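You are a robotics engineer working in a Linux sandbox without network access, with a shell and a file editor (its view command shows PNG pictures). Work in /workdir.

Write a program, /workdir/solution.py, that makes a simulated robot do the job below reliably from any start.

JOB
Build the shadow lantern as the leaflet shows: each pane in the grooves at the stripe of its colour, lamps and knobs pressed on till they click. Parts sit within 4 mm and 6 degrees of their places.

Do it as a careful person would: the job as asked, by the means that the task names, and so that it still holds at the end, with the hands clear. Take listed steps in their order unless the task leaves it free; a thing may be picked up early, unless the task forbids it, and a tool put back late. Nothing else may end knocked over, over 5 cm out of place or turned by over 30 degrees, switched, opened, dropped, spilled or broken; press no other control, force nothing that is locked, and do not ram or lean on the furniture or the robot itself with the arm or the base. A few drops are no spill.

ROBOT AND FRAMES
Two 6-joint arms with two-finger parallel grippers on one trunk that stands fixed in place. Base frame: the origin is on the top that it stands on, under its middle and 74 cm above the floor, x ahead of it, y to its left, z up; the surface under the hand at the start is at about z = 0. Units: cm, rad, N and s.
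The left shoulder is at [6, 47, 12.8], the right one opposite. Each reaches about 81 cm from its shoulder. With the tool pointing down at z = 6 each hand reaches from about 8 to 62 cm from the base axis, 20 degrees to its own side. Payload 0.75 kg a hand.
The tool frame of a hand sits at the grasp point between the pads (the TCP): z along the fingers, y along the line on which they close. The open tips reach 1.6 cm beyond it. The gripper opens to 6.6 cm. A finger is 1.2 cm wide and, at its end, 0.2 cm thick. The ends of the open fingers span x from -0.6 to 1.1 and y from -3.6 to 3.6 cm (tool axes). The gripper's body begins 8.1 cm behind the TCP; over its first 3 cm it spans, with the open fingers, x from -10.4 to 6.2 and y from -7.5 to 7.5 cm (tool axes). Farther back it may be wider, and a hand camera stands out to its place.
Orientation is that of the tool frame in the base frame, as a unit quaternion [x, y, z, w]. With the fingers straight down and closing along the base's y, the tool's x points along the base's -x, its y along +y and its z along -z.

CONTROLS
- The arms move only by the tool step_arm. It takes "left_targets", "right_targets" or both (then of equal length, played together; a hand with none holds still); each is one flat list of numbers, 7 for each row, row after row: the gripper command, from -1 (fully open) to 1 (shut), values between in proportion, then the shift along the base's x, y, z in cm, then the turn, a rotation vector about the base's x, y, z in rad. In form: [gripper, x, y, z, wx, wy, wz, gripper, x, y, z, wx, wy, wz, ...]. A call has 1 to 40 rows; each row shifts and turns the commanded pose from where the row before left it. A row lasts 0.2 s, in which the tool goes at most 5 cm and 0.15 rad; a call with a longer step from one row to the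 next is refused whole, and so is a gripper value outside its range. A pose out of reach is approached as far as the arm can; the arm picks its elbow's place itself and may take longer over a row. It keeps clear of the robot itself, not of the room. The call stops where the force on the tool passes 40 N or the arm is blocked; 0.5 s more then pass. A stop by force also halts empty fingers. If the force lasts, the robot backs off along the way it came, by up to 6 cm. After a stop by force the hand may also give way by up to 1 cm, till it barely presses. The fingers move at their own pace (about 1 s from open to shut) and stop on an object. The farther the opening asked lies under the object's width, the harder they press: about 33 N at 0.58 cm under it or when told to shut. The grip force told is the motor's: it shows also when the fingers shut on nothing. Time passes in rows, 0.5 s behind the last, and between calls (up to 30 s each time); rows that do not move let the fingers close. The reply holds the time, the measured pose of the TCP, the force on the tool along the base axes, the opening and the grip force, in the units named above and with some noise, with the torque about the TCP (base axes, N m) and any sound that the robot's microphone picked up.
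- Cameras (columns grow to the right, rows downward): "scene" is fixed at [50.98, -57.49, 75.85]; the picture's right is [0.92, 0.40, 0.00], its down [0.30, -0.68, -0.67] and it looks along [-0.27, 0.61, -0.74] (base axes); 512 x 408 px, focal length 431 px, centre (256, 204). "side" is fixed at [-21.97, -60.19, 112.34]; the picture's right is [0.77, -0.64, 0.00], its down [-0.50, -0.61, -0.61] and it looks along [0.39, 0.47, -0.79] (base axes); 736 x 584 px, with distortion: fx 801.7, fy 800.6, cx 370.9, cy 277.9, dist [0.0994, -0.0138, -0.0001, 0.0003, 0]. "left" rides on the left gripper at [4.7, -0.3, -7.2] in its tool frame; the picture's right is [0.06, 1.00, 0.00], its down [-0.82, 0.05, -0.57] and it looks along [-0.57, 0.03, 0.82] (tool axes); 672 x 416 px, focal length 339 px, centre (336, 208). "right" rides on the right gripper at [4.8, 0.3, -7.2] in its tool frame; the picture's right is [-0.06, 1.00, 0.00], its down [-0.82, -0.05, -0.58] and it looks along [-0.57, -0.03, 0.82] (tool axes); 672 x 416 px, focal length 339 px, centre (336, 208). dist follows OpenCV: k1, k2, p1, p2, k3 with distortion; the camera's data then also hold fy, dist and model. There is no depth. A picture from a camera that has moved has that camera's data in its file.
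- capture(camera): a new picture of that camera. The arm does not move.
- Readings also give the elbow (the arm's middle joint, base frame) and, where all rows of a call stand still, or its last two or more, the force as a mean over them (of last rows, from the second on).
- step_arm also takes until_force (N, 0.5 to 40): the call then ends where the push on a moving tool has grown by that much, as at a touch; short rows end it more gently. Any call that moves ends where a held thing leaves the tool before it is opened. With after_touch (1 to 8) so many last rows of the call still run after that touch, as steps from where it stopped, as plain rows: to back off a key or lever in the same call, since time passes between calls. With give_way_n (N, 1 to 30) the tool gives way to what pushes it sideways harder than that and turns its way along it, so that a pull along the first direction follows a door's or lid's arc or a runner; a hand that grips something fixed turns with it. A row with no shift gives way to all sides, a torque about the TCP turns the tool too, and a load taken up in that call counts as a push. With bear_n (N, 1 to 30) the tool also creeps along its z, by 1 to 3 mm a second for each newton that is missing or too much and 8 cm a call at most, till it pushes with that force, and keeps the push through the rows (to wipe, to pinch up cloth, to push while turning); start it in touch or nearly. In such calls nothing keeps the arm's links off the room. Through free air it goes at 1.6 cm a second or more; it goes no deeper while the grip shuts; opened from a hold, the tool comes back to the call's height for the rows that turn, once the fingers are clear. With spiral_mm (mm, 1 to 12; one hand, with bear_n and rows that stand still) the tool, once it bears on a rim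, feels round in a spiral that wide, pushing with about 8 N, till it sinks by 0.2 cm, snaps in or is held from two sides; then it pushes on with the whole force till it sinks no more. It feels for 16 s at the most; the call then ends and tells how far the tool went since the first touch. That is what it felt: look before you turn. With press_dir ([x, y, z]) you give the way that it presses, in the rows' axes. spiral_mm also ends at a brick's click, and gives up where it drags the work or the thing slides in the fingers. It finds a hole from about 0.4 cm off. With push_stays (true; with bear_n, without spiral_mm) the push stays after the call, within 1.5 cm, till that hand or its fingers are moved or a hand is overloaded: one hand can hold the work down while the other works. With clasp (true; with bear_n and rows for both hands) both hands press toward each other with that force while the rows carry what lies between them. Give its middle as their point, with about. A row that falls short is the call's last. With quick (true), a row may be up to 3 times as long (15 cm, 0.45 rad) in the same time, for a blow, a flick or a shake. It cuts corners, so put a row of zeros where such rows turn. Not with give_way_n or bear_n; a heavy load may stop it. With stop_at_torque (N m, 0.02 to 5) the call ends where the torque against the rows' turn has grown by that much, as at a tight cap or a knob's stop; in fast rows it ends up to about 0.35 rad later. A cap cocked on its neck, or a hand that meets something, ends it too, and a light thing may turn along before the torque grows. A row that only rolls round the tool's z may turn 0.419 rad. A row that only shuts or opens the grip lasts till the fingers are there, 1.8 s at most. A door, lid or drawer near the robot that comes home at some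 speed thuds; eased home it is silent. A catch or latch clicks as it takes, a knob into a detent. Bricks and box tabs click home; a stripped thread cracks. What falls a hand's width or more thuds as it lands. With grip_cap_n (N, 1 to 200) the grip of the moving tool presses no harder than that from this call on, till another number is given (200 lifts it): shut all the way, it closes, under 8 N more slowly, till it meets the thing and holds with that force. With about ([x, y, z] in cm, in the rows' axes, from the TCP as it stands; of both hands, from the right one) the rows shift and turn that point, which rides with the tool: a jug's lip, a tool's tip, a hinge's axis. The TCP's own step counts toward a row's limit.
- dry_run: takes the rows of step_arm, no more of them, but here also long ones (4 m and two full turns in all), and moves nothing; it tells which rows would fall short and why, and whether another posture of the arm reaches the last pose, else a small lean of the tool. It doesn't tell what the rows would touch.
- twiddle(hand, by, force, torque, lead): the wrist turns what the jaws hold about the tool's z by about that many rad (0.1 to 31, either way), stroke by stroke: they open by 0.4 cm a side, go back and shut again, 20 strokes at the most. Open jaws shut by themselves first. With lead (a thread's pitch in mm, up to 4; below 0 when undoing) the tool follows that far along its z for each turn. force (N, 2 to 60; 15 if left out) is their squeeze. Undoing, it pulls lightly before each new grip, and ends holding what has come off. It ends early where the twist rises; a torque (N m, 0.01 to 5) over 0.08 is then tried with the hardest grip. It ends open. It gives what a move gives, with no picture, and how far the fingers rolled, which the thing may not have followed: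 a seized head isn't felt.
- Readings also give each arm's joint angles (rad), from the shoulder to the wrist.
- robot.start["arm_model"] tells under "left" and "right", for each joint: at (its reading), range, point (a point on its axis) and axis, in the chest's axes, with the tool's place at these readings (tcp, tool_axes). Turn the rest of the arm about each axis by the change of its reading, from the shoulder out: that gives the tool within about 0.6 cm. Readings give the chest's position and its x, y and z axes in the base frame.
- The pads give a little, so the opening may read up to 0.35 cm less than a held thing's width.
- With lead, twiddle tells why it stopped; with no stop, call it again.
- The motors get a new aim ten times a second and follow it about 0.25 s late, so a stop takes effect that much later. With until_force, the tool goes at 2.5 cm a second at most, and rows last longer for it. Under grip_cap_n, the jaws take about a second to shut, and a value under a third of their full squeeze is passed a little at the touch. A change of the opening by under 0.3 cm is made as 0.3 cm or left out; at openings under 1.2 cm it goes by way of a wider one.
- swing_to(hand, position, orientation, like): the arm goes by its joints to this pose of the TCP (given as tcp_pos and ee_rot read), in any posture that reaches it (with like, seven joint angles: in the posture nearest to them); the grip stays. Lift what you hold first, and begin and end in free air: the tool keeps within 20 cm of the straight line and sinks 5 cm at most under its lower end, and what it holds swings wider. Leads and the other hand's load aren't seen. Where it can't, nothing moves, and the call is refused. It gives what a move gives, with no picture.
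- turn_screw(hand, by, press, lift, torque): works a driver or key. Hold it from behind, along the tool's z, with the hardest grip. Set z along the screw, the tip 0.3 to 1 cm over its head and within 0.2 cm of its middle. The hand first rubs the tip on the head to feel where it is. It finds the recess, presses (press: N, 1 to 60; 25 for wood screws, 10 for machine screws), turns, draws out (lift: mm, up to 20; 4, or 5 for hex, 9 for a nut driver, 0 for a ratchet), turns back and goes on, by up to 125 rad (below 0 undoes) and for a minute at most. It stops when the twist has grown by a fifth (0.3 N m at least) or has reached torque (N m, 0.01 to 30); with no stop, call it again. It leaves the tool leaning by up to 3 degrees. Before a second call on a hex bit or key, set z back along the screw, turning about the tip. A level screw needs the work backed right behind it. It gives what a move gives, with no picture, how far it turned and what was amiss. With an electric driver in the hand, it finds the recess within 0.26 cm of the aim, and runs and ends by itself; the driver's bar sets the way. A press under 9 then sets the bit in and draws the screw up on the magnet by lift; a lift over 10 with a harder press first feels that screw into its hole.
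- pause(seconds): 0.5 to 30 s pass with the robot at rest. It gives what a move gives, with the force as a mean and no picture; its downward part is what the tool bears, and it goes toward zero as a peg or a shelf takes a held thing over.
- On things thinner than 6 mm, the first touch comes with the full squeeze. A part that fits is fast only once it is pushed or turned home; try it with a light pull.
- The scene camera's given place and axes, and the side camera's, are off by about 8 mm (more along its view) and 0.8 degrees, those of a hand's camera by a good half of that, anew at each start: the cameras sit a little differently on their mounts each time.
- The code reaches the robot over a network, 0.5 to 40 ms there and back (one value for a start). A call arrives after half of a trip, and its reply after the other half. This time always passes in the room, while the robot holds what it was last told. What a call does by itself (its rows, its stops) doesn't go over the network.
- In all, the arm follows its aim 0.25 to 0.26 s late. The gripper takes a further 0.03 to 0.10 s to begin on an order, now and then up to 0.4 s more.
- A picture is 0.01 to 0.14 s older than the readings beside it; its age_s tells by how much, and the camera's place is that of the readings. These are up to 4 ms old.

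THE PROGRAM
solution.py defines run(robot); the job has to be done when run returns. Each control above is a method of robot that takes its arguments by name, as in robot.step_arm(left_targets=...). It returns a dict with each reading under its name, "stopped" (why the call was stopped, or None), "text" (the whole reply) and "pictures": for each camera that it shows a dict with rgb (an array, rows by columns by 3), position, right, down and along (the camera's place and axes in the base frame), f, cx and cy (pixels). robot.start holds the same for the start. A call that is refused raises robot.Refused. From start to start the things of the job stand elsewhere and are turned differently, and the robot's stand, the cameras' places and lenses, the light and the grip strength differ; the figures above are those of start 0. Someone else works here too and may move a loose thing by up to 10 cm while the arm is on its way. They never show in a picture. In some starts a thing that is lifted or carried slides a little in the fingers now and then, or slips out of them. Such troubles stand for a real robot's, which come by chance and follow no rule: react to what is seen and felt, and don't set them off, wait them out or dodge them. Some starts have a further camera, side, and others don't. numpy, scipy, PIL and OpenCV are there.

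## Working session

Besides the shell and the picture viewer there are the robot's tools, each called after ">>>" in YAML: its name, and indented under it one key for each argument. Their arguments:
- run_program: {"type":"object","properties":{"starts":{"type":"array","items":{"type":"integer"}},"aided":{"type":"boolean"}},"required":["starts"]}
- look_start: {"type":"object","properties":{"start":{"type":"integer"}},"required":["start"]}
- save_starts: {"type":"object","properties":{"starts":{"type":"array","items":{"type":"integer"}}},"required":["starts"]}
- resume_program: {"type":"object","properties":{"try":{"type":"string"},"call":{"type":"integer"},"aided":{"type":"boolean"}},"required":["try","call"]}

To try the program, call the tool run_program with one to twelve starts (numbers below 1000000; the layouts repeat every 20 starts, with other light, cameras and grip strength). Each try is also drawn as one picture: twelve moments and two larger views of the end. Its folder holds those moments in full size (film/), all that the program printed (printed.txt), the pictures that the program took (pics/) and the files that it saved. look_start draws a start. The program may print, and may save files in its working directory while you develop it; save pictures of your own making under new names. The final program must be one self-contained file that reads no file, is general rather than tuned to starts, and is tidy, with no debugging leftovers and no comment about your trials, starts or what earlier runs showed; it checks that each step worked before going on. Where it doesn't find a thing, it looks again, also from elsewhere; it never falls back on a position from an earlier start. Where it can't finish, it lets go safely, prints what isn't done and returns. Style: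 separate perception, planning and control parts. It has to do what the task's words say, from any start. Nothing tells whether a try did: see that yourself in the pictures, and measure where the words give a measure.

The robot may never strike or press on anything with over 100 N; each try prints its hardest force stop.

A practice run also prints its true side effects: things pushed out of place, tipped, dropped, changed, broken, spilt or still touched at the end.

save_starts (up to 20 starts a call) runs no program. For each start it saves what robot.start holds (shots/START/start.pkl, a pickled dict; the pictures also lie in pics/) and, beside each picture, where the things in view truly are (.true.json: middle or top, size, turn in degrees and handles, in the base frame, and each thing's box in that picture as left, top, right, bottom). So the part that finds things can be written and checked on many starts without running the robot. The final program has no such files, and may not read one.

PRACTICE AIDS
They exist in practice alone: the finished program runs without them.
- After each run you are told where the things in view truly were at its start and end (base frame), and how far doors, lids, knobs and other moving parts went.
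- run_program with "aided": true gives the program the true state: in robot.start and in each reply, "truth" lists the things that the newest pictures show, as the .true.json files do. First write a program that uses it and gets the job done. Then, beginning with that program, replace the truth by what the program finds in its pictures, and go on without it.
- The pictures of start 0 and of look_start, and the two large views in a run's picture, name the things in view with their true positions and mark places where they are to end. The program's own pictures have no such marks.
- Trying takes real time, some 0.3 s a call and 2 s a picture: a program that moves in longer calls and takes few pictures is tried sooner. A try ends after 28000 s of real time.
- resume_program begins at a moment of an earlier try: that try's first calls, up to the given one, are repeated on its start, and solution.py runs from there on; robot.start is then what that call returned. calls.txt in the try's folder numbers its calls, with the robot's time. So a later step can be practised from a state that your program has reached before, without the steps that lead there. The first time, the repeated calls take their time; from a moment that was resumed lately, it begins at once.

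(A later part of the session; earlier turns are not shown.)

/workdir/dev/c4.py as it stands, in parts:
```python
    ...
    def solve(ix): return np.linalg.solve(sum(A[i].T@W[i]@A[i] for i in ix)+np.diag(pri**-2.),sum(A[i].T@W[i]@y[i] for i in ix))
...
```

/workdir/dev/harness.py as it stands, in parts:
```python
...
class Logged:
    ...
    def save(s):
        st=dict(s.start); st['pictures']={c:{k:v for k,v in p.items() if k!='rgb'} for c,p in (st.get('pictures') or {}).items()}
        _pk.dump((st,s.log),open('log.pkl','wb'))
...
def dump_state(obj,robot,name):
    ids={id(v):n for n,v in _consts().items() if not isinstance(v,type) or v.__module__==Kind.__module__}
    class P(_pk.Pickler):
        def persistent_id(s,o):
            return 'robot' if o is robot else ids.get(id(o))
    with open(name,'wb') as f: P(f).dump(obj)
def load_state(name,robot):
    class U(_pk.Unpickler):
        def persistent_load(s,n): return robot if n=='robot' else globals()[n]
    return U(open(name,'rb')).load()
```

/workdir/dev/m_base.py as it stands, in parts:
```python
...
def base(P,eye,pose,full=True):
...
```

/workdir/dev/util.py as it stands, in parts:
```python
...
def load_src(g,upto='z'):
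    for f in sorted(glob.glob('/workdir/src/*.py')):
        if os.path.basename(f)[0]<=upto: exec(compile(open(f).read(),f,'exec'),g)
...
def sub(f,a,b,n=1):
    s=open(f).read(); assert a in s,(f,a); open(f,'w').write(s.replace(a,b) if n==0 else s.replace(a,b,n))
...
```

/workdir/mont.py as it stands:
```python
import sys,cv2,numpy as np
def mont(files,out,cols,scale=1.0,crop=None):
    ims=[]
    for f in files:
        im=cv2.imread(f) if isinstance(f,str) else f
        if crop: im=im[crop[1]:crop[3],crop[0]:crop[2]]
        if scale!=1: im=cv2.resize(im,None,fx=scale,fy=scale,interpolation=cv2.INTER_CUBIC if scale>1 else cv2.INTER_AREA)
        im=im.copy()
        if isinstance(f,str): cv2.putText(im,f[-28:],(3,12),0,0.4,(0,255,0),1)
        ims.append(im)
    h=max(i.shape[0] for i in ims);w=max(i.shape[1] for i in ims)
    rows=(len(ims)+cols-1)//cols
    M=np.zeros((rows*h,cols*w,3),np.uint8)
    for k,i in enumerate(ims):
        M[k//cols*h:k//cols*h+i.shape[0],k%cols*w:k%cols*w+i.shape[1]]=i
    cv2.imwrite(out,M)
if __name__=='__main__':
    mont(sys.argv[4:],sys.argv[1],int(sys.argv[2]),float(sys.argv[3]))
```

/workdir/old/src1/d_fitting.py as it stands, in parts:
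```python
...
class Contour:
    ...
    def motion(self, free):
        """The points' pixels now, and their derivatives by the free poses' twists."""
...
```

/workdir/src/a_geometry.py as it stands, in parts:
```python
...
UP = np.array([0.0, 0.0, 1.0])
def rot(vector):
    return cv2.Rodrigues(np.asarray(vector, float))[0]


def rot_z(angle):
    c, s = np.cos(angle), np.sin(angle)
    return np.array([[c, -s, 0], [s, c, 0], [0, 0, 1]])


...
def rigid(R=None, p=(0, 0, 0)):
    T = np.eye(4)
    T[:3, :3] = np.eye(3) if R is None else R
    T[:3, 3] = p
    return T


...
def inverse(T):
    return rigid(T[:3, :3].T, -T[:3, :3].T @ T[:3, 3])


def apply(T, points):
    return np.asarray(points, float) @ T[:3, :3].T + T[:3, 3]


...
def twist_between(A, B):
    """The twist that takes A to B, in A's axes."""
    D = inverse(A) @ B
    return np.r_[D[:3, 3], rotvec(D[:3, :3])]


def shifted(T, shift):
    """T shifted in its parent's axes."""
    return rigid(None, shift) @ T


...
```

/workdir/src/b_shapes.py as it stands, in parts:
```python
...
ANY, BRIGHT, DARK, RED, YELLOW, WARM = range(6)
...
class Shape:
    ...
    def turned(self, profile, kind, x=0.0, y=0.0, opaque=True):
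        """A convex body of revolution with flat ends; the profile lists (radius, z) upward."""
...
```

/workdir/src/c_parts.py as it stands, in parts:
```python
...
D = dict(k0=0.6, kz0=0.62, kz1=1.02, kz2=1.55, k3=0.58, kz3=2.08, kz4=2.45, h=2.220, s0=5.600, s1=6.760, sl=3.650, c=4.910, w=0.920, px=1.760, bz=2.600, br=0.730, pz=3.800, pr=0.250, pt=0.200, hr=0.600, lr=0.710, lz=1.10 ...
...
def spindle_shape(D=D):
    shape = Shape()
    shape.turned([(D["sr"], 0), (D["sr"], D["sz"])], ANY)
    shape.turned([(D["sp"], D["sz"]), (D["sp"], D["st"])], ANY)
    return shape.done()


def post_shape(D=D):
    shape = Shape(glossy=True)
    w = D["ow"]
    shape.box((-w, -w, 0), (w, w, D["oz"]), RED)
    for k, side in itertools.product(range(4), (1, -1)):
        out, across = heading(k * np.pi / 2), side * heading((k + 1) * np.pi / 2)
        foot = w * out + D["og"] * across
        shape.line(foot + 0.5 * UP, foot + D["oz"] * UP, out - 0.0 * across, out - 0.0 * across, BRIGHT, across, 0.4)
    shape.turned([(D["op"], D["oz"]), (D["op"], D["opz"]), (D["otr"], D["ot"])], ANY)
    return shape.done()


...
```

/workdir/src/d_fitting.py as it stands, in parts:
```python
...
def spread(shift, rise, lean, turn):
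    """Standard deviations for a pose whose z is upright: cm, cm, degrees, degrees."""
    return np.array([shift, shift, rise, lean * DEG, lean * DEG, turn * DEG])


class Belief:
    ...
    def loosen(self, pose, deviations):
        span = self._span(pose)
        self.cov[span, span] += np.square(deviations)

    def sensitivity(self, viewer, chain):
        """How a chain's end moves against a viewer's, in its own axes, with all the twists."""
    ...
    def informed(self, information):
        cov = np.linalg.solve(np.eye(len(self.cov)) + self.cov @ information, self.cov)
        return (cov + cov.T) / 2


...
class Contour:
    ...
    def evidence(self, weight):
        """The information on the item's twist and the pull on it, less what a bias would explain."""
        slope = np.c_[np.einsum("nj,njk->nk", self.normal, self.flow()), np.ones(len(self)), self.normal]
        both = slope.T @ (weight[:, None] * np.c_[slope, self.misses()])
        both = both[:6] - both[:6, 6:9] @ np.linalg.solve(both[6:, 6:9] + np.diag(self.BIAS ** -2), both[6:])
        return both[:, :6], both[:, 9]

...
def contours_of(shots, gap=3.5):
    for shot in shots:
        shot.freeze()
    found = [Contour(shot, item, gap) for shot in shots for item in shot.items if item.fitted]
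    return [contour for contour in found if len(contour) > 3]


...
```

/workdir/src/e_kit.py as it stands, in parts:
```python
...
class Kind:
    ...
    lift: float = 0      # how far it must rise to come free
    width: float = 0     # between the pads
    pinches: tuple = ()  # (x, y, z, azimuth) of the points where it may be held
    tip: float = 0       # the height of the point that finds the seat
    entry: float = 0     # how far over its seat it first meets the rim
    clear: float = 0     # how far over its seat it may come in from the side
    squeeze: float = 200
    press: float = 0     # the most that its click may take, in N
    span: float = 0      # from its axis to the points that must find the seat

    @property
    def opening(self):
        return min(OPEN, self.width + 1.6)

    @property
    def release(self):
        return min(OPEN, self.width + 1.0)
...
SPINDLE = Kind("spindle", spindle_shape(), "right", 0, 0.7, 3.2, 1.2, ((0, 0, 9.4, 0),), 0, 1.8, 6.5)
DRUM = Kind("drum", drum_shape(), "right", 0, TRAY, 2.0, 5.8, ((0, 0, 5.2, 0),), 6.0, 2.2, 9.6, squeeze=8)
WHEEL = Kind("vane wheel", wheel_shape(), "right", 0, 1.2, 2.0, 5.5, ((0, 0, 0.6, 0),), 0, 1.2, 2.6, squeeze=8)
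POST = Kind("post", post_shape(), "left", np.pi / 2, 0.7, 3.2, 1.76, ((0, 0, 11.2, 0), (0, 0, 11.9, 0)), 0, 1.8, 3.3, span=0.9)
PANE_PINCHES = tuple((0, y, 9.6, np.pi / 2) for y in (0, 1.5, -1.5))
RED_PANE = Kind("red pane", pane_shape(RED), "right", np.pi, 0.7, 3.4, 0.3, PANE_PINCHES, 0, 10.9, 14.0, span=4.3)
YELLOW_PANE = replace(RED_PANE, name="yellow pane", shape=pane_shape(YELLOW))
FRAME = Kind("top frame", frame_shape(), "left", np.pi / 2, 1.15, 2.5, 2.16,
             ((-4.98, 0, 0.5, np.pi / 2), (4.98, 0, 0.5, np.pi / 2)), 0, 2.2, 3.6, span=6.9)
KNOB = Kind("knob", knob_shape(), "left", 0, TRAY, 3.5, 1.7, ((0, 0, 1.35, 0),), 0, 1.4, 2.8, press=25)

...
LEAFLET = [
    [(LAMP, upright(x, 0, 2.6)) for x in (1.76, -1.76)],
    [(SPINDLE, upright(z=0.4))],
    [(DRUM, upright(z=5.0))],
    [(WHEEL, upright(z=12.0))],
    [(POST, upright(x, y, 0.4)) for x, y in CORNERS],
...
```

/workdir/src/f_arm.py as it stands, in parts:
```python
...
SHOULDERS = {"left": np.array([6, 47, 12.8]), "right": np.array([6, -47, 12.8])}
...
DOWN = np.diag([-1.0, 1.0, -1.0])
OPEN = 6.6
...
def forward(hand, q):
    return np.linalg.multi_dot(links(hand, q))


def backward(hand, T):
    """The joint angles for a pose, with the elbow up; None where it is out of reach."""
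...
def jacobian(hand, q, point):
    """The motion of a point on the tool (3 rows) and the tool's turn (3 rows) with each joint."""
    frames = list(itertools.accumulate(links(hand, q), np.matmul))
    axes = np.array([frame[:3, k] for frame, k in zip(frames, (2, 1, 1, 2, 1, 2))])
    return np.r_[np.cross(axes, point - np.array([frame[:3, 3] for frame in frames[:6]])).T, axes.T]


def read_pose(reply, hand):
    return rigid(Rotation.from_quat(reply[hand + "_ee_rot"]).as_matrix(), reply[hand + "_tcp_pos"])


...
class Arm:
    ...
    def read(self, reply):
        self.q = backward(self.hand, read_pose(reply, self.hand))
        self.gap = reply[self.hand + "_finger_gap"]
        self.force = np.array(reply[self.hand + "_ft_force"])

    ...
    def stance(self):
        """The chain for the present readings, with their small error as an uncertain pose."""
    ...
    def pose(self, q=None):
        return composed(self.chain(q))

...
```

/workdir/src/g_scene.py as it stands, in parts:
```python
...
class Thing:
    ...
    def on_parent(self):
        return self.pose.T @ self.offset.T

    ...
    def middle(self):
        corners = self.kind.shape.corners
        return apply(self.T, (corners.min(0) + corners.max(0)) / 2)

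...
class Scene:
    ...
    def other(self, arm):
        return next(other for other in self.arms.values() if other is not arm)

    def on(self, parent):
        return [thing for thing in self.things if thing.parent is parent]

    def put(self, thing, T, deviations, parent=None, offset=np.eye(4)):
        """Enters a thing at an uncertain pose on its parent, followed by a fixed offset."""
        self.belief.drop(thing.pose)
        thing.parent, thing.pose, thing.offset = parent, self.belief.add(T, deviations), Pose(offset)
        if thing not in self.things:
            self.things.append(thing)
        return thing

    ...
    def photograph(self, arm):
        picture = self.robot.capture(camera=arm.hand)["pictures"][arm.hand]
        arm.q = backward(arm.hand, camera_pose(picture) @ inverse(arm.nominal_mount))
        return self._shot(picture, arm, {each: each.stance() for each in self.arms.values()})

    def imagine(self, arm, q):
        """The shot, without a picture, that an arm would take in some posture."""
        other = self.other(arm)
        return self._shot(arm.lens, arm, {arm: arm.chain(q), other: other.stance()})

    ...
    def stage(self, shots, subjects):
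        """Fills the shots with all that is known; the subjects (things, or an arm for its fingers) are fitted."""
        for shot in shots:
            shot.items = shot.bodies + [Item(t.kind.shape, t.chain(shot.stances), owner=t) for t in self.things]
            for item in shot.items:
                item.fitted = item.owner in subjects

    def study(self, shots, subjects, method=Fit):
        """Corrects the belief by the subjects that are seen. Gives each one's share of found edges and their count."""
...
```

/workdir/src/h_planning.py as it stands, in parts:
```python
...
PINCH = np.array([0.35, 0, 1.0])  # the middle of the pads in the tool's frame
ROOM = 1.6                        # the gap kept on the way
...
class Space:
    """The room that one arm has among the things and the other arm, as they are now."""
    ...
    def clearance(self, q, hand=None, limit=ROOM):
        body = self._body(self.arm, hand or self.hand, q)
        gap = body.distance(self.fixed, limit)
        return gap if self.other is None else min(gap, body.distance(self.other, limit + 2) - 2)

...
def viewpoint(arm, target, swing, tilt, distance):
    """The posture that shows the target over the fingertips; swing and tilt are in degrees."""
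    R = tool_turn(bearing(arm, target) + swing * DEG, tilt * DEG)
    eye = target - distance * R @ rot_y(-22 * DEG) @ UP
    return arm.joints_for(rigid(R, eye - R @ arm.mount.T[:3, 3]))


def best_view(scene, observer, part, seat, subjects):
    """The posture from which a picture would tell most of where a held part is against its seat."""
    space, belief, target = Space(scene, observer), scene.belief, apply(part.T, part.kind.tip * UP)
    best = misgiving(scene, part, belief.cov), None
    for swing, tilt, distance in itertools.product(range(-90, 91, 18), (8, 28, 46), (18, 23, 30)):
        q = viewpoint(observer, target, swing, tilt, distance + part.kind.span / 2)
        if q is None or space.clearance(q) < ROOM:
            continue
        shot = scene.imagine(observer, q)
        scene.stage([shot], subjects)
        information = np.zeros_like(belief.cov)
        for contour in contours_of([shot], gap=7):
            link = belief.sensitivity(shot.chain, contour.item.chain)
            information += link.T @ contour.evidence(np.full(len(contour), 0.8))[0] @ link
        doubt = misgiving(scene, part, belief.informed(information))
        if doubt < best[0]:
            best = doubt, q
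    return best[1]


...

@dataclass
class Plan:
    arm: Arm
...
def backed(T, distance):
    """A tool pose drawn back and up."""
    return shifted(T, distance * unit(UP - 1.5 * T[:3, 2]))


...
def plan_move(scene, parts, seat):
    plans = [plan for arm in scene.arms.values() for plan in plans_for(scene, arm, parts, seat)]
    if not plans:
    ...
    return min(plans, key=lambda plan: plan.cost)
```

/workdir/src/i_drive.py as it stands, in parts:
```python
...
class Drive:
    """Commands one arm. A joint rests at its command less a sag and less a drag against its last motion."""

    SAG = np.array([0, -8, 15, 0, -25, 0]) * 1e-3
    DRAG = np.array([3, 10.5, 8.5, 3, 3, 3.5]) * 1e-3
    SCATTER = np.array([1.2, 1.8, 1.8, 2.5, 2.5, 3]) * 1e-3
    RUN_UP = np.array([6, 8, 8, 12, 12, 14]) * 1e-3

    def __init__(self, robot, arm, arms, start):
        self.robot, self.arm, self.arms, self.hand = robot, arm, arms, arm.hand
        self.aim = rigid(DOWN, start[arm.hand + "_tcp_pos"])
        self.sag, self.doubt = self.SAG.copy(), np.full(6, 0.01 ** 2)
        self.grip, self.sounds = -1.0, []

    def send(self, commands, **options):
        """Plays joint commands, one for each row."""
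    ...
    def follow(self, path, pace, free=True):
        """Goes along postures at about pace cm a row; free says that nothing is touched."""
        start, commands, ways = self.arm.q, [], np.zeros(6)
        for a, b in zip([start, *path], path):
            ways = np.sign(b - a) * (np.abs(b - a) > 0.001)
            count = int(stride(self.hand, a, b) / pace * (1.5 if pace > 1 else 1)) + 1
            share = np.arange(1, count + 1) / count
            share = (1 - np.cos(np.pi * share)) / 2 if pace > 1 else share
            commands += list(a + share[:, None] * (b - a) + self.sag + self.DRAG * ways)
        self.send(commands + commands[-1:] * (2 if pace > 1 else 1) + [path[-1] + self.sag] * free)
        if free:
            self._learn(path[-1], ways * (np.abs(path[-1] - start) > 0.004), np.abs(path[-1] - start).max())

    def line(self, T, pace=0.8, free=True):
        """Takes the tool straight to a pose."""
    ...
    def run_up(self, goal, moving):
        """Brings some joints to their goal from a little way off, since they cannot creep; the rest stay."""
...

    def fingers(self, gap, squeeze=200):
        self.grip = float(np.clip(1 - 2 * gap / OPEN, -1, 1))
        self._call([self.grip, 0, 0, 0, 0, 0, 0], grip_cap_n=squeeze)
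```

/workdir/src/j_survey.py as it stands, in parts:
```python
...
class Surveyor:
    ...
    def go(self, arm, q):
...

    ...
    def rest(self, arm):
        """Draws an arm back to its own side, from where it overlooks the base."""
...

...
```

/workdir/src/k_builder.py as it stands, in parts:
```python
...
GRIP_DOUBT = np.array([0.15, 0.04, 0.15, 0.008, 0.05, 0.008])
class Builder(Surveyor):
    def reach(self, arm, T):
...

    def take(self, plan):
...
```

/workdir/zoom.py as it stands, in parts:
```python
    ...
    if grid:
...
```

View /workdir/v/a.png

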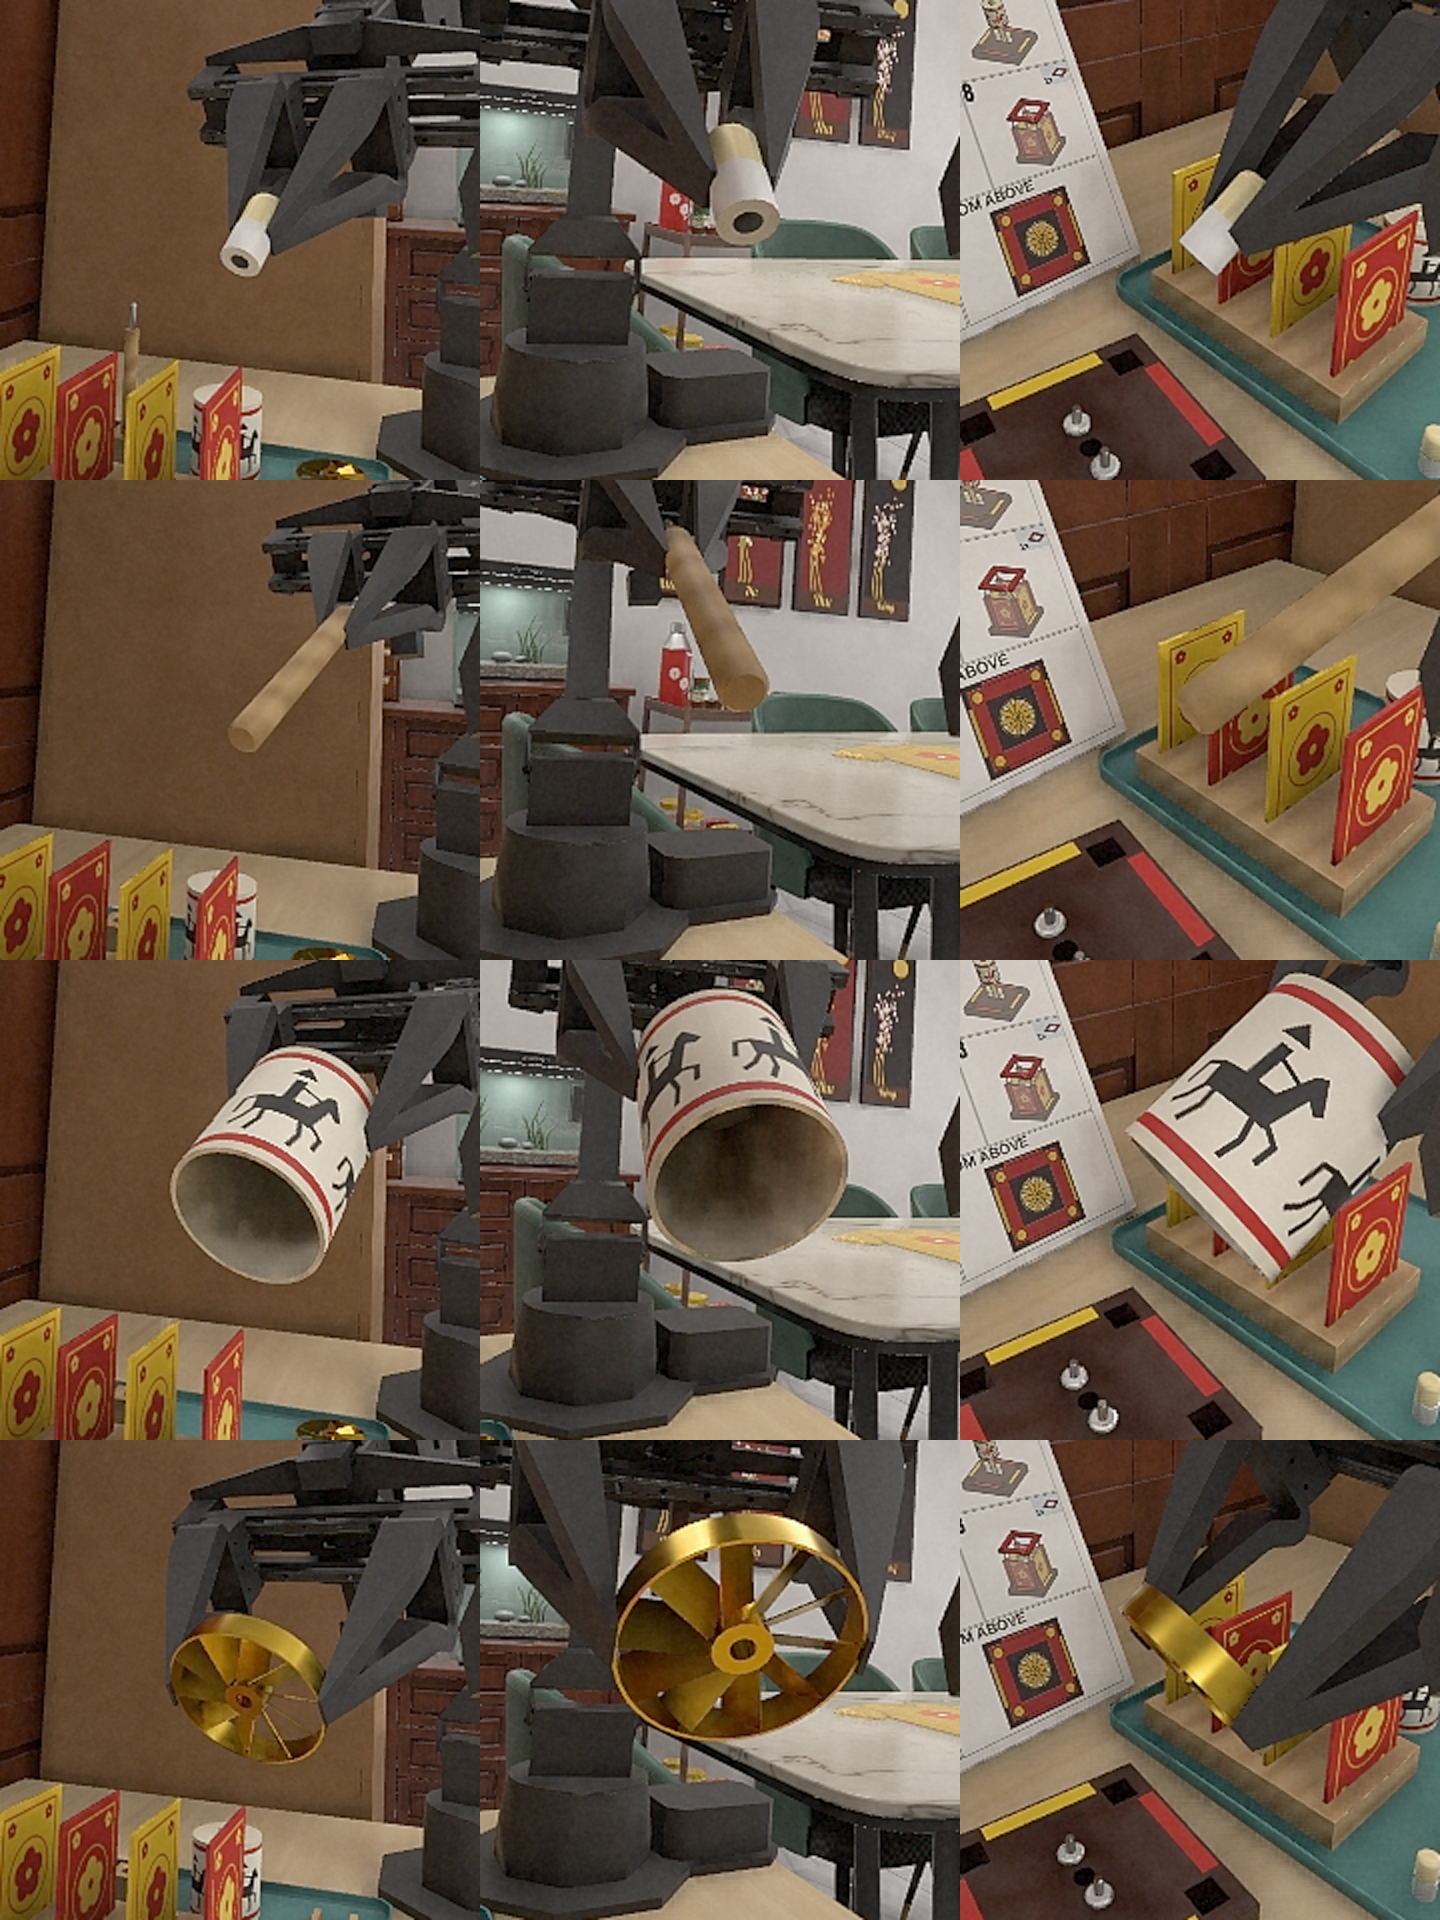

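View /workdir/v/b.png

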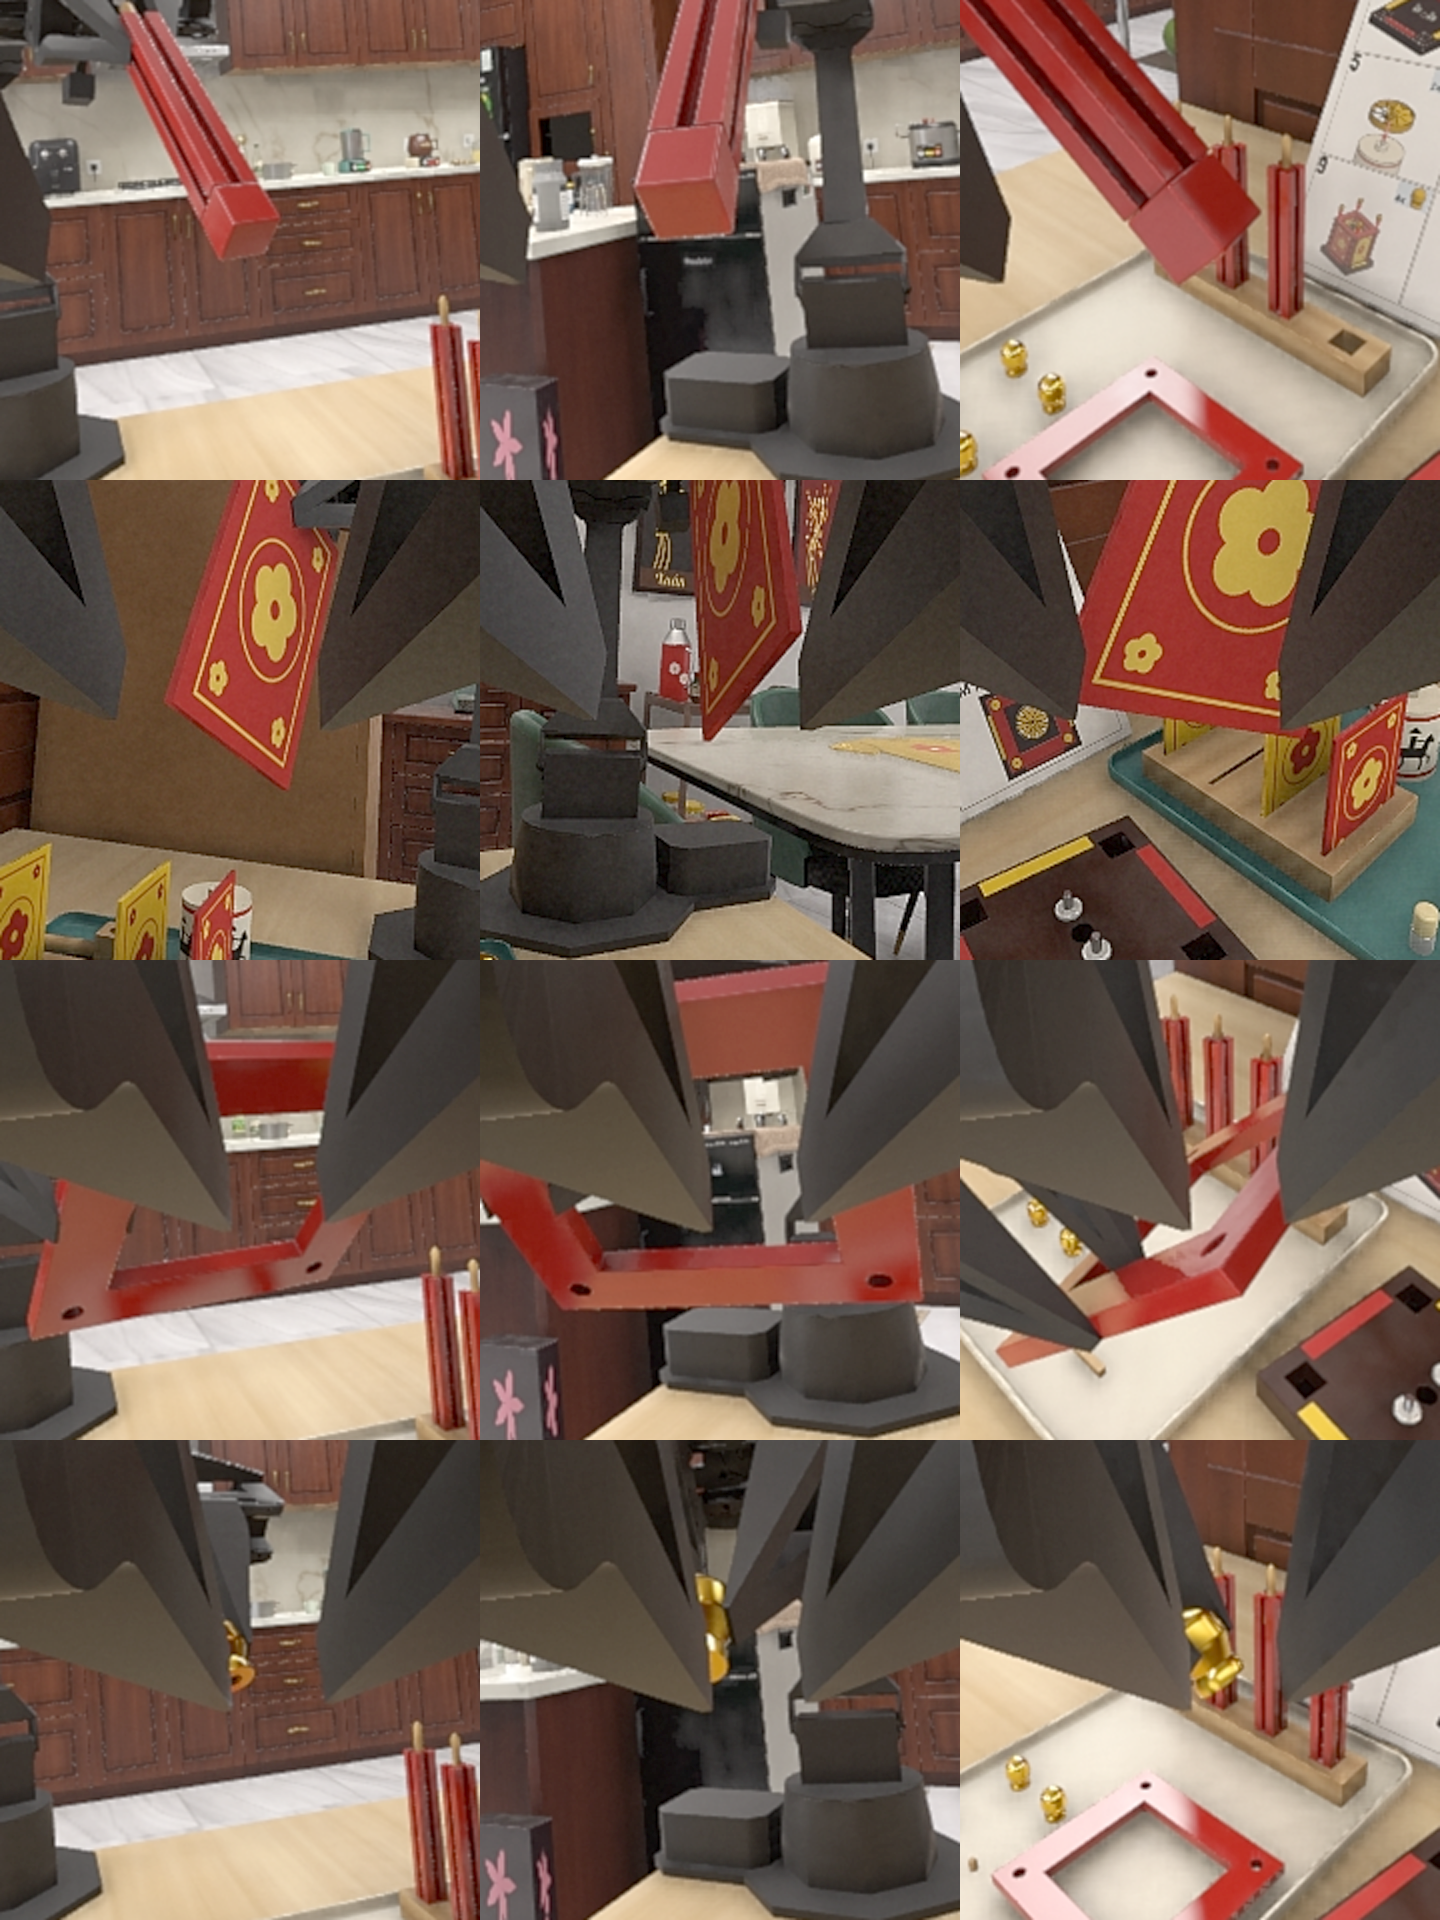

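```bash
cd /workdir; cat > dev/k2.py <<'E'
from util import *; load_src(globals())
# commanded pose rebuilt from rows; prints joint error against torque where the force is high
def contacts(runs,least=6):
    aim=None
    for run in runs:
        st,log=pickle.load(open(glob.glob(f'runs/{run}')[0]+'/log.pkl','rb'))
        aim=aim or {h:rigid(DOWN,st[h+'_tcp_pos']) for h in SHOULDERS}
        for n,name,kw,rep in log:
            for h in SHOULDERS:
                if h+'_targets' not in kw: continue
                for r in np.reshape(kw[h+'_targets'],(-1,7)): aim[h]=rigid(rot(r[4:])@aim[h][:3,:3],aim[h][:3,3]+r[1:4])
                T=read_pose(rep,h); q=backward(h,T); c=backward(h,aim[h]); J=jacobian(h,q,T[:3,3]); J[:3]/=100
                w=np.r_[rep[h+'_ft_force'],rep[h+'_ft_torque']]
                if np.linalg.norm(w[:3])>least or n<0: print(run,n,h[0],'err',(1000*(q-c)).round(),'tau',(J.T@w).round(2),'F',w[:3])
contacts(['009_start0','010_start0'],2.5); contacts(['009_start0','012_start0'],7)
E
python3 dev/k2.py | tail -40
```

```text
009_start0 29 l err [ 1.  2. -5.  0. 13.  7.] tau [0.35 0.21 0.89 0.19 0.45 0.05] F [ 0.   2.4 -1.6]
010_start0 6 r err [-11. -34. -10.  -8.  35.   6.] tau [-0.71 -4.63 -2.05 -0.99  0.58  0.13] F [-0.4 -5.3 15.3]
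010_start0 7 r err [ -1. -36. -11.  -4.  40.  15.] tau [ 0.21 -6.26 -2.92 -0.48  0.88  0.31] F [-4.1 -5.  21.2]
010_start0 8 r err [-4. -3.  8.  3. 25. -3.] tau [ 0.1   0.77  0.7  -0.01 -0.02 -0.01] F [-0.4 -0.2 -2.7]
012_start0 40 r err [ -4. -35. -31.   7.  21.  -9.] tau [-0.04 -6.9  -7.3   0.02 -1.04 -0.03] F [ 4.5  1.6 20.5]
012_start0 103 l err [  4.  -2. -15.  -4.  22.   3.] tau [ 0.56 -5.35 -3.28 -0.16 -0.02 -0.03] F [ 0.2  1.5 11.4]
012_start0 125 r err [ 13. -36. -32. -28.  50. -35.] tau [  1.77 -11.92  -6.61  -1.96   3.43  -0.15] F [-0.5  6.1 33.7]
```

```bash
cd /workdir; python3 - <<'E'
import sys; sys.path.insert(0,'dev')
from util import sub
f='src/i_drive.py'
sub(f,'''            ways = np.sign(b - a) * (np.abs(b - a) > 0.001)
''','''            ways = np.sign(b - a) * (np.abs(b - a) + np.abs(path[-1] - start) > 0.005)
''')
sub(f,'''    def fingers(''','''    def settle(self, goal, gauge, tolerance, tries=10):
        """Runs up to the goal again and again, with the joints that matter most, till the gauged error is small."""
        choices = [np.insert(np.array(mask, bool), 1, False) for mask in itertools.product((0, 1), repeat=5)][1:]
        for _ in range(tries):
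            error = gauge @ (self.arm.q - goal)
            if np.linalg.norm(error) < tolerance:
                break

            def outlook(moving):
                step = -np.linalg.solve((gauge * moving).T @ (gauge * moving) + 4 * np.eye(6), moving * (error @ gauge))
                return np.sum((error + gauge @ step) ** 2) + np.sum((gauge * self.SCATTER * moving) ** 2), step

            moving = min(choices, key=lambda moving: outlook(moving)[0])
            self.run_up(self.arm.q + outlook(moving)[1], moving)
            print("      settle", moving.astype(int), (10 * error).round(1), "->", (10 * gauge @ (self.arm.q - goal)).round(1))

    def nod(self, angle, free):
        """Moves the shoulder alone, so that the other joints stay exactly where they are."""
        self.follow([np.where(np.arange(6) == 1, angle, self.arm.q)], 0.35, free)

    def push(self, point, force):
        """Bears down at a point on the tool, with each joint commanded just so far that the tool keeps its pose."""
        lead = -force * jacobian(self.hand, self.arm.q, point)[2] / self.STIFFNESS
        start, end = backward(self.hand, self.aim), self.arm.q + self.sag + lead
        self.send([start + (end - start) * share for share in (0.25, 0.5, 0.75, 1, 1)])

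    def relax(self):
        self.send([self.arm.q + self.sag])

    def fingers(''')
sub(f,'''    RUN_UP =''','''    STIFFNESS = np.array([43, 265, 227, 10, 37, 10]) * 100.0  # N cm / rad
    RUN_UP =''')
f='src/e_kit.py'
sub(f,"    span: float = 0  ","    host: object = None  # the kind of part that it is set on, if not the base\n    span: float = 0  ")
sub(f,"2.2, 9.6, squeeze=8)","2.2, 9.6, squeeze=8, host=SPINDLE)")
sub(f,"1.2, 2.6, squeeze=8)","1.2, 2.6, squeeze=8, host=SPINDLE)")
sub(f,"14.0, span=4.3)","14.0, span=4.3, host=POST)")
sub(f,"3.6, span=6.9)","3.6, span=6.9, host=POST)")
sub(f,"1.4, 2.8, press=25)","1.4, 2.8, press=25, host=POST)")
f='src/c_parts.py'
sub(f,"shape.line(foot + 0.5 * UP,","shape.line(foot + 1.9 * UP,")
sub(f,'shape.turned([(D["sr"], 0), (D["sr"], D["sz"])], ANY)','shape.turned([(D["sr"] - 0.12, 0), (D["sr"], 0.12), (D["sr"], D["sz"])], ANY)')
f='src/h_planning.py'
s=open(f).read(); i=s.index('def best_view'); j=s.index('@dataclass\nclass Plan')
s=s[:i]+s[j:]+'''

def hosts_of(scene, kind, seat):
    """The seated parts that guide a part to its seat."""
    return [thing for thing in scene.on(scene.base)
            if thing.kind is kind.host and np.linalg.norm((thing.on_parent - seat)[:2, 3]) < kind.span + 1.5]


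def mouth(scene, plan):
    """The pose in which the part begins to go in, allowing for the lean of what guides it."""
    kind, T = plan.part.kind, shifted(plan.seat, plan.part.kind.entry * UP)
    hosts = hosts_of(scene, kind, plan.seat)
    if hosts:
        tops = np.array([apply(host.on_parent, (T[2, 3] + kind.tip - host.on_parent[2, 3]) * UP) for host in hosts]) @ (1, 1j, 0)
        nominal = np.array([nearest_seat(host) for host in hosts]) @ (1, 1j, 0)
        twist = np.angle(np.vdot(nominal - nominal.mean(), tops) + 1e-6)
        T = rigid(rot_z(twist) @ T[:3, :3], (tops.mean().real, tops.mean().imag, T[2, 3]))
    return scene.base.T @ T


def nearest_seat(thing):
    seats = [seat[:3, 3] for step in LEAFLET for kind, seat in step if kind is thing.kind]
    return min(seats, key=lambda seat: np.linalg.norm(seat - thing.on_parent[:3, 3]))


def misgiving(scene, plan, cov):
    """How unsure it is where a held part is against its seat, in cm."""
    chain = plan.part.chain({plan.arm: plan.arm.stance()})
    motions = [plan.part.kind.gauge[:5] @ scene.belief.sensitivity(host.chain(), chain)
               for host in hosts_of(scene, plan.part.kind, plan.seat) or [scene.base]]
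    return np.sqrt(np.mean([np.trace(motion @ cov @ motion.T) for motion in motions]))


def best_view(scene, plan, subjects):
    """The posture from which the other hand's camera would lessen the misgiving most."""
    observer, kind, belief = scene.other(plan.arm), plan.part.kind, scene.belief
    space, target = Space(scene, observer), apply(plan.part.T, kind.tip * UP)
    best = np.inf, None
    for swing, tilt, distance in itertools.product(range(-90, 91, 18), (10, 30, 48), (17, 24)):
        postures = (viewpoint(observer, target, swing, tilt, distance + kind.span / 2 + more) for more in (0, 3))
        q = next((q for q in postures if q is not None and space.clearance(q) >= ROOM), None)
        if q is None:
            continue
        shot = scene.imagine(observer, q)
        scene.stage([shot], subjects)
        information = np.zeros_like(belief.cov)
        for contour in contours_of([shot], gap=7):
            link = belief.sensitivity(shot.chain, contour.item.chain)
            information += link.T @ contour.evidence(np.full(len(contour), 0.8))[0] @ link
        doubt = misgiving(scene, plan, belief.informed(information))
        if doubt < best[0]:
            best = doubt, q
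    return best
'''
open(f,'w').write(s)
E
cat >> src/k_builder.py <<'E'

    def held_at(self, plan, rise):
        """The tool's pose with the part that far over the mouth of its seat."""
        return shifted(mouth(self.scene, plan), rise * UP) @ inverse(plan.part.on_parent)

    def depth(self, plan):
        tip = plan.part.kind.tip * UP
        return (apply(mouth(self.scene, plan), tip) - apply(plan.part.T, tip))[2]

    def bring(self, plan):
        kind = plan.part.kind
        self.go(plan.arm, self.reach(plan.arm, self.held_at(plan, kind.clear - kind.entry)))
        self.drives[plan.arm].line(self.held_at(plan, 1.0))

    def observe(self, plan):
        """Measures the held part against its seat, with both hands' cameras."""
        scene, part, observer = self.scene, plan.part, self.scene.other(plan.arm)
        subjects = [part, scene.base] + hosts_of(scene, part.kind, plan.seat)
        scene.belief.loosen(part.pose, GRIP_DOUBT * (1, 0.3, 1, 0.3, 0.6, 0.3))
        arm = plan.arm
        for look in range(4):
            found = scene.study([scene.photograph(arm)], subjects, search if look < 2 else Fit)
            doubt = misgiving(scene, plan, scene.belief.cov)
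            print("  look", arm.hand, [np.round(v, 2).tolist() for v in found.values()], "doubt %.3f" % doubt,
                  "grip", twist_between(rigid(None, PINCH), part.pose.T), "off", twist_between(mouth(scene, plan), part.T) @ part.kind.gauge.T)
            if look and doubt < 0.03:
                break
            hope, q = best_view(scene, plan, subjects)
            if q is None or look and hope > 0.85 * doubt:
                break
            arm = observer
            self.go(observer, q)

    def probe(self, plan, offset, tolerance=0.045):
        """Lines the part up over a spot at its seat's mouth and lowers it; gives how deep it went."""
        arm, drive, part = plan.arm, self.drives[plan.arm], plan.part
        T = shifted(self.held_at(plan, 0), offset)
        goal = self.reach(arm, T)
        J = jacobian(arm.hand, goal, apply(forward(arm.hand, goal) @ part.on_parent, part.kind.tip * UP))
        sink = -J[2, 1]
        gauge = np.diag([1, 1, 0, 3, 3, part.kind.span]) @ (J + np.outer(J[:, 1], J[2]) / sink)

        def shoulder(depth):
            return arm.q[1] + (depth - self.depth(plan)) / sink

        if self.depth(plan) > -0.55:
            drive.nod(shoulder(-0.8), True)
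        drive.settle(goal, gauge, tolerance)
        before = gauge @ (arm.q - goal)
        drive.nod(shoulder(0.55), False)
        print("    probe", 10 * np.array(offset[:2]), "before", 10 * before[[0, 1, 3, 4, 5]], "after", 10 * (gauge @ (arm.q - goal))[[0, 1, 3, 4, 5]],
              "depth %.2f" % self.depth(plan), "F", arm.force)
        return self.depth(plan)
E
cat > dev/x_exp.py <<'E'
def near(robot,part):
    c=[t for t in robot.truth if np.linalg.norm(np.array(t['centre'])-part.middle)<2.5 and part.kind.name.split()[-1] in t['name']]
    return [(t['centre'],t['foot_top_z'],t['tilt']) for t in c],part.middle.round(2)
def run(robot):
    robot=Logged(robot); t=_time.time(); so=_sys.stdout; _sys.stdout=open('out.txt','w',buffering=1)
    try:
        job=load_state('/workdir/runs/009_start0/s0.pkl',robot); job.__class__=Builder; sc=job.scene
        todo=[s for step in LEAFLET[:2] for s in sorted(step,key=lambda s:-np.linalg.norm((sc.base.T@s[1])[:3,3]-SHOULDERS[s[0].hand]))]
        for kind,seat in todo:
            for a in sc.arms.values(): job.rest(a)
            dump_state(job,robot,f's{robot.n}.pkl')
            plan=plan_move(sc,[t for t in sc.things if t.kind is kind and t.parent is not sc.base],seat); arm=plan.arm; d=job.drives[arm]; o=sc.other(arm); part=plan.part
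            print(kind.name,robot.n,round(_time.time()-t)); job.drives[o].fingers(OPEN)
            job.take(plan); job.bring(plan); job.observe(plan); print('  ',robot.n,near(robot,part))
            for off in [(.25,0,0),(0,.16,0),(-.1,0,0),(0,0,0),(0,0,0),(0,0,0)]:
                dep=job.probe(plan,off)
                if dep>.25 and not any(off): break
            d.line(job.held_at(plan,-kind.entry-.1),0.5,free=False); print('  down',robot.n,'depth %.2f'%job.depth(plan),arm.force,d.sounds)
            for f in (5,10,15,20,25)[:5 if kind.press else 2]:
                d.push(apply(forward(arm.hand,arm.q)@part.on_parent,0*UP),f); print('  push',f,'depth %.2f'%job.depth(plan),arm.force,twist_between(mouth(sc,plan),part.T),d.sounds)
            d.relax(); d.fingers(kind.release); sc.put(part,seat,spread(.05,.3,1.5,0),sc.base)
            d.line(backed(arm.pose(),5)); print('  check',sc.study([sc.photograph(o)],[part,sc.base],search).values(),twist_between(seat,part.on_parent),near(robot,part))
        for a in sc.arms.values(): job.rest(a)
        dump_state(job,robot,f's{robot.n}.pkl')
    except Exception: print(_tb.format_exc())
    _sys.stdout=so
    print('time',_time.time()-t)
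    robot.save()
E
python3 dev/build.py harness x_exp
```

```text
1662 lines
```

>>> resume_program:
  try: "009_start0"
  call: 30
  aided: true

```text
start 0: the program ran to its end; ended at 657 s after 285 calls; force stops 0; side effects: none; picture: runs/013_start0/film.png
truly, at the start (base frame, cm): lantern base middle [31.1, -4.4, 1.9], turned 171.0 degrees; bamboo spindle middle [37.0, -34.5, 7.2], turned -90.0 degrees; picture drum middle [28.0, -34.5, 3.9], turned -90.0 degrees; vane wheel middle [19.0, -33.5, 1.7], turned -90.0 degrees; lantern post middle [39.5, 25.0, 8.2], turned -90.0 degrees; lantern post middle [39.5, 20.0, 8.2], turned -90.0 degrees; lantern post middle [39.5, 15.0, 8.2], turned -90.0 degrees; lantern post middle [39.5, 10.0, 8.2], turned -90.0 degrees; red lantern pane middle [24.9, -23.0, 6.1], turned -90.0 degrees; yellow lantern pane middle [29.9, -23.0, 6.1], turned -90.0 degrees; red lantern pane middle [34.9, -23.0, 6.1], turned -90.0 degrees; yellow lantern pane middle [39.9, -23.0, 6.1], turned -90.0 degrees; lantern top frame middle [24.5, 12.8, 1.6], turned -90.0 degrees; little lamp middle [18.0, -19.0, 1.8], turned -90.0 degrees; little lamp middle [18.0, -23.5, 1.8], turned -90.0 degrees; gold knob middle [18.5, 26.0, 1.7], turned -90.0 degrees
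truly, at the end (base frame, cm): lantern base middle [30.3, -5.2, 1.9], turned 173.0 degrees; bamboo spindle middle [31.0, -4.6, 8.9], turned -35.0 degrees; picture drum middle [28.0, -34.5, 3.9], turned -90.0 degrees; vane wheel middle [19.0, -33.4, 1.7], turned -90.0 degrees; lantern post middle [39.5, 25.0, 8.2], turned -90.0 degrees; lantern post middle [39.5, 20.0, 8.2], turned -90.0 degrees; lantern post middle [39.5, 15.0, 8.2], turned -90.0 degrees; lantern post middle [39.5, 10.0, 8.2], turned -90.0 degrees; red lantern pane middle [24.9, -22.9, 6.1], turned -90.0 degrees; yellow lantern pane middle [29.9, -23.0, 6.1], turned -90.0 degrees; red lantern pane middle [34.9, -23.0, 6.1], turned -90.0 degrees; yellow lantern pane middle [39.9, -23.0, 6.1], turned -90.0 degrees; lantern top frame middle [24.5, 12.8, 1.6], turned -90.0 degrees; little lamp middle [31.0, -2.4, 3.1], turned -56.0 degrees; little lamp middle [32.0, -5.5, 4.3], turned -67.0 degrees; gold knob middle [18.5, 26.0, 1.7], turned -90.0 degrees
time 807.1849498748779
```

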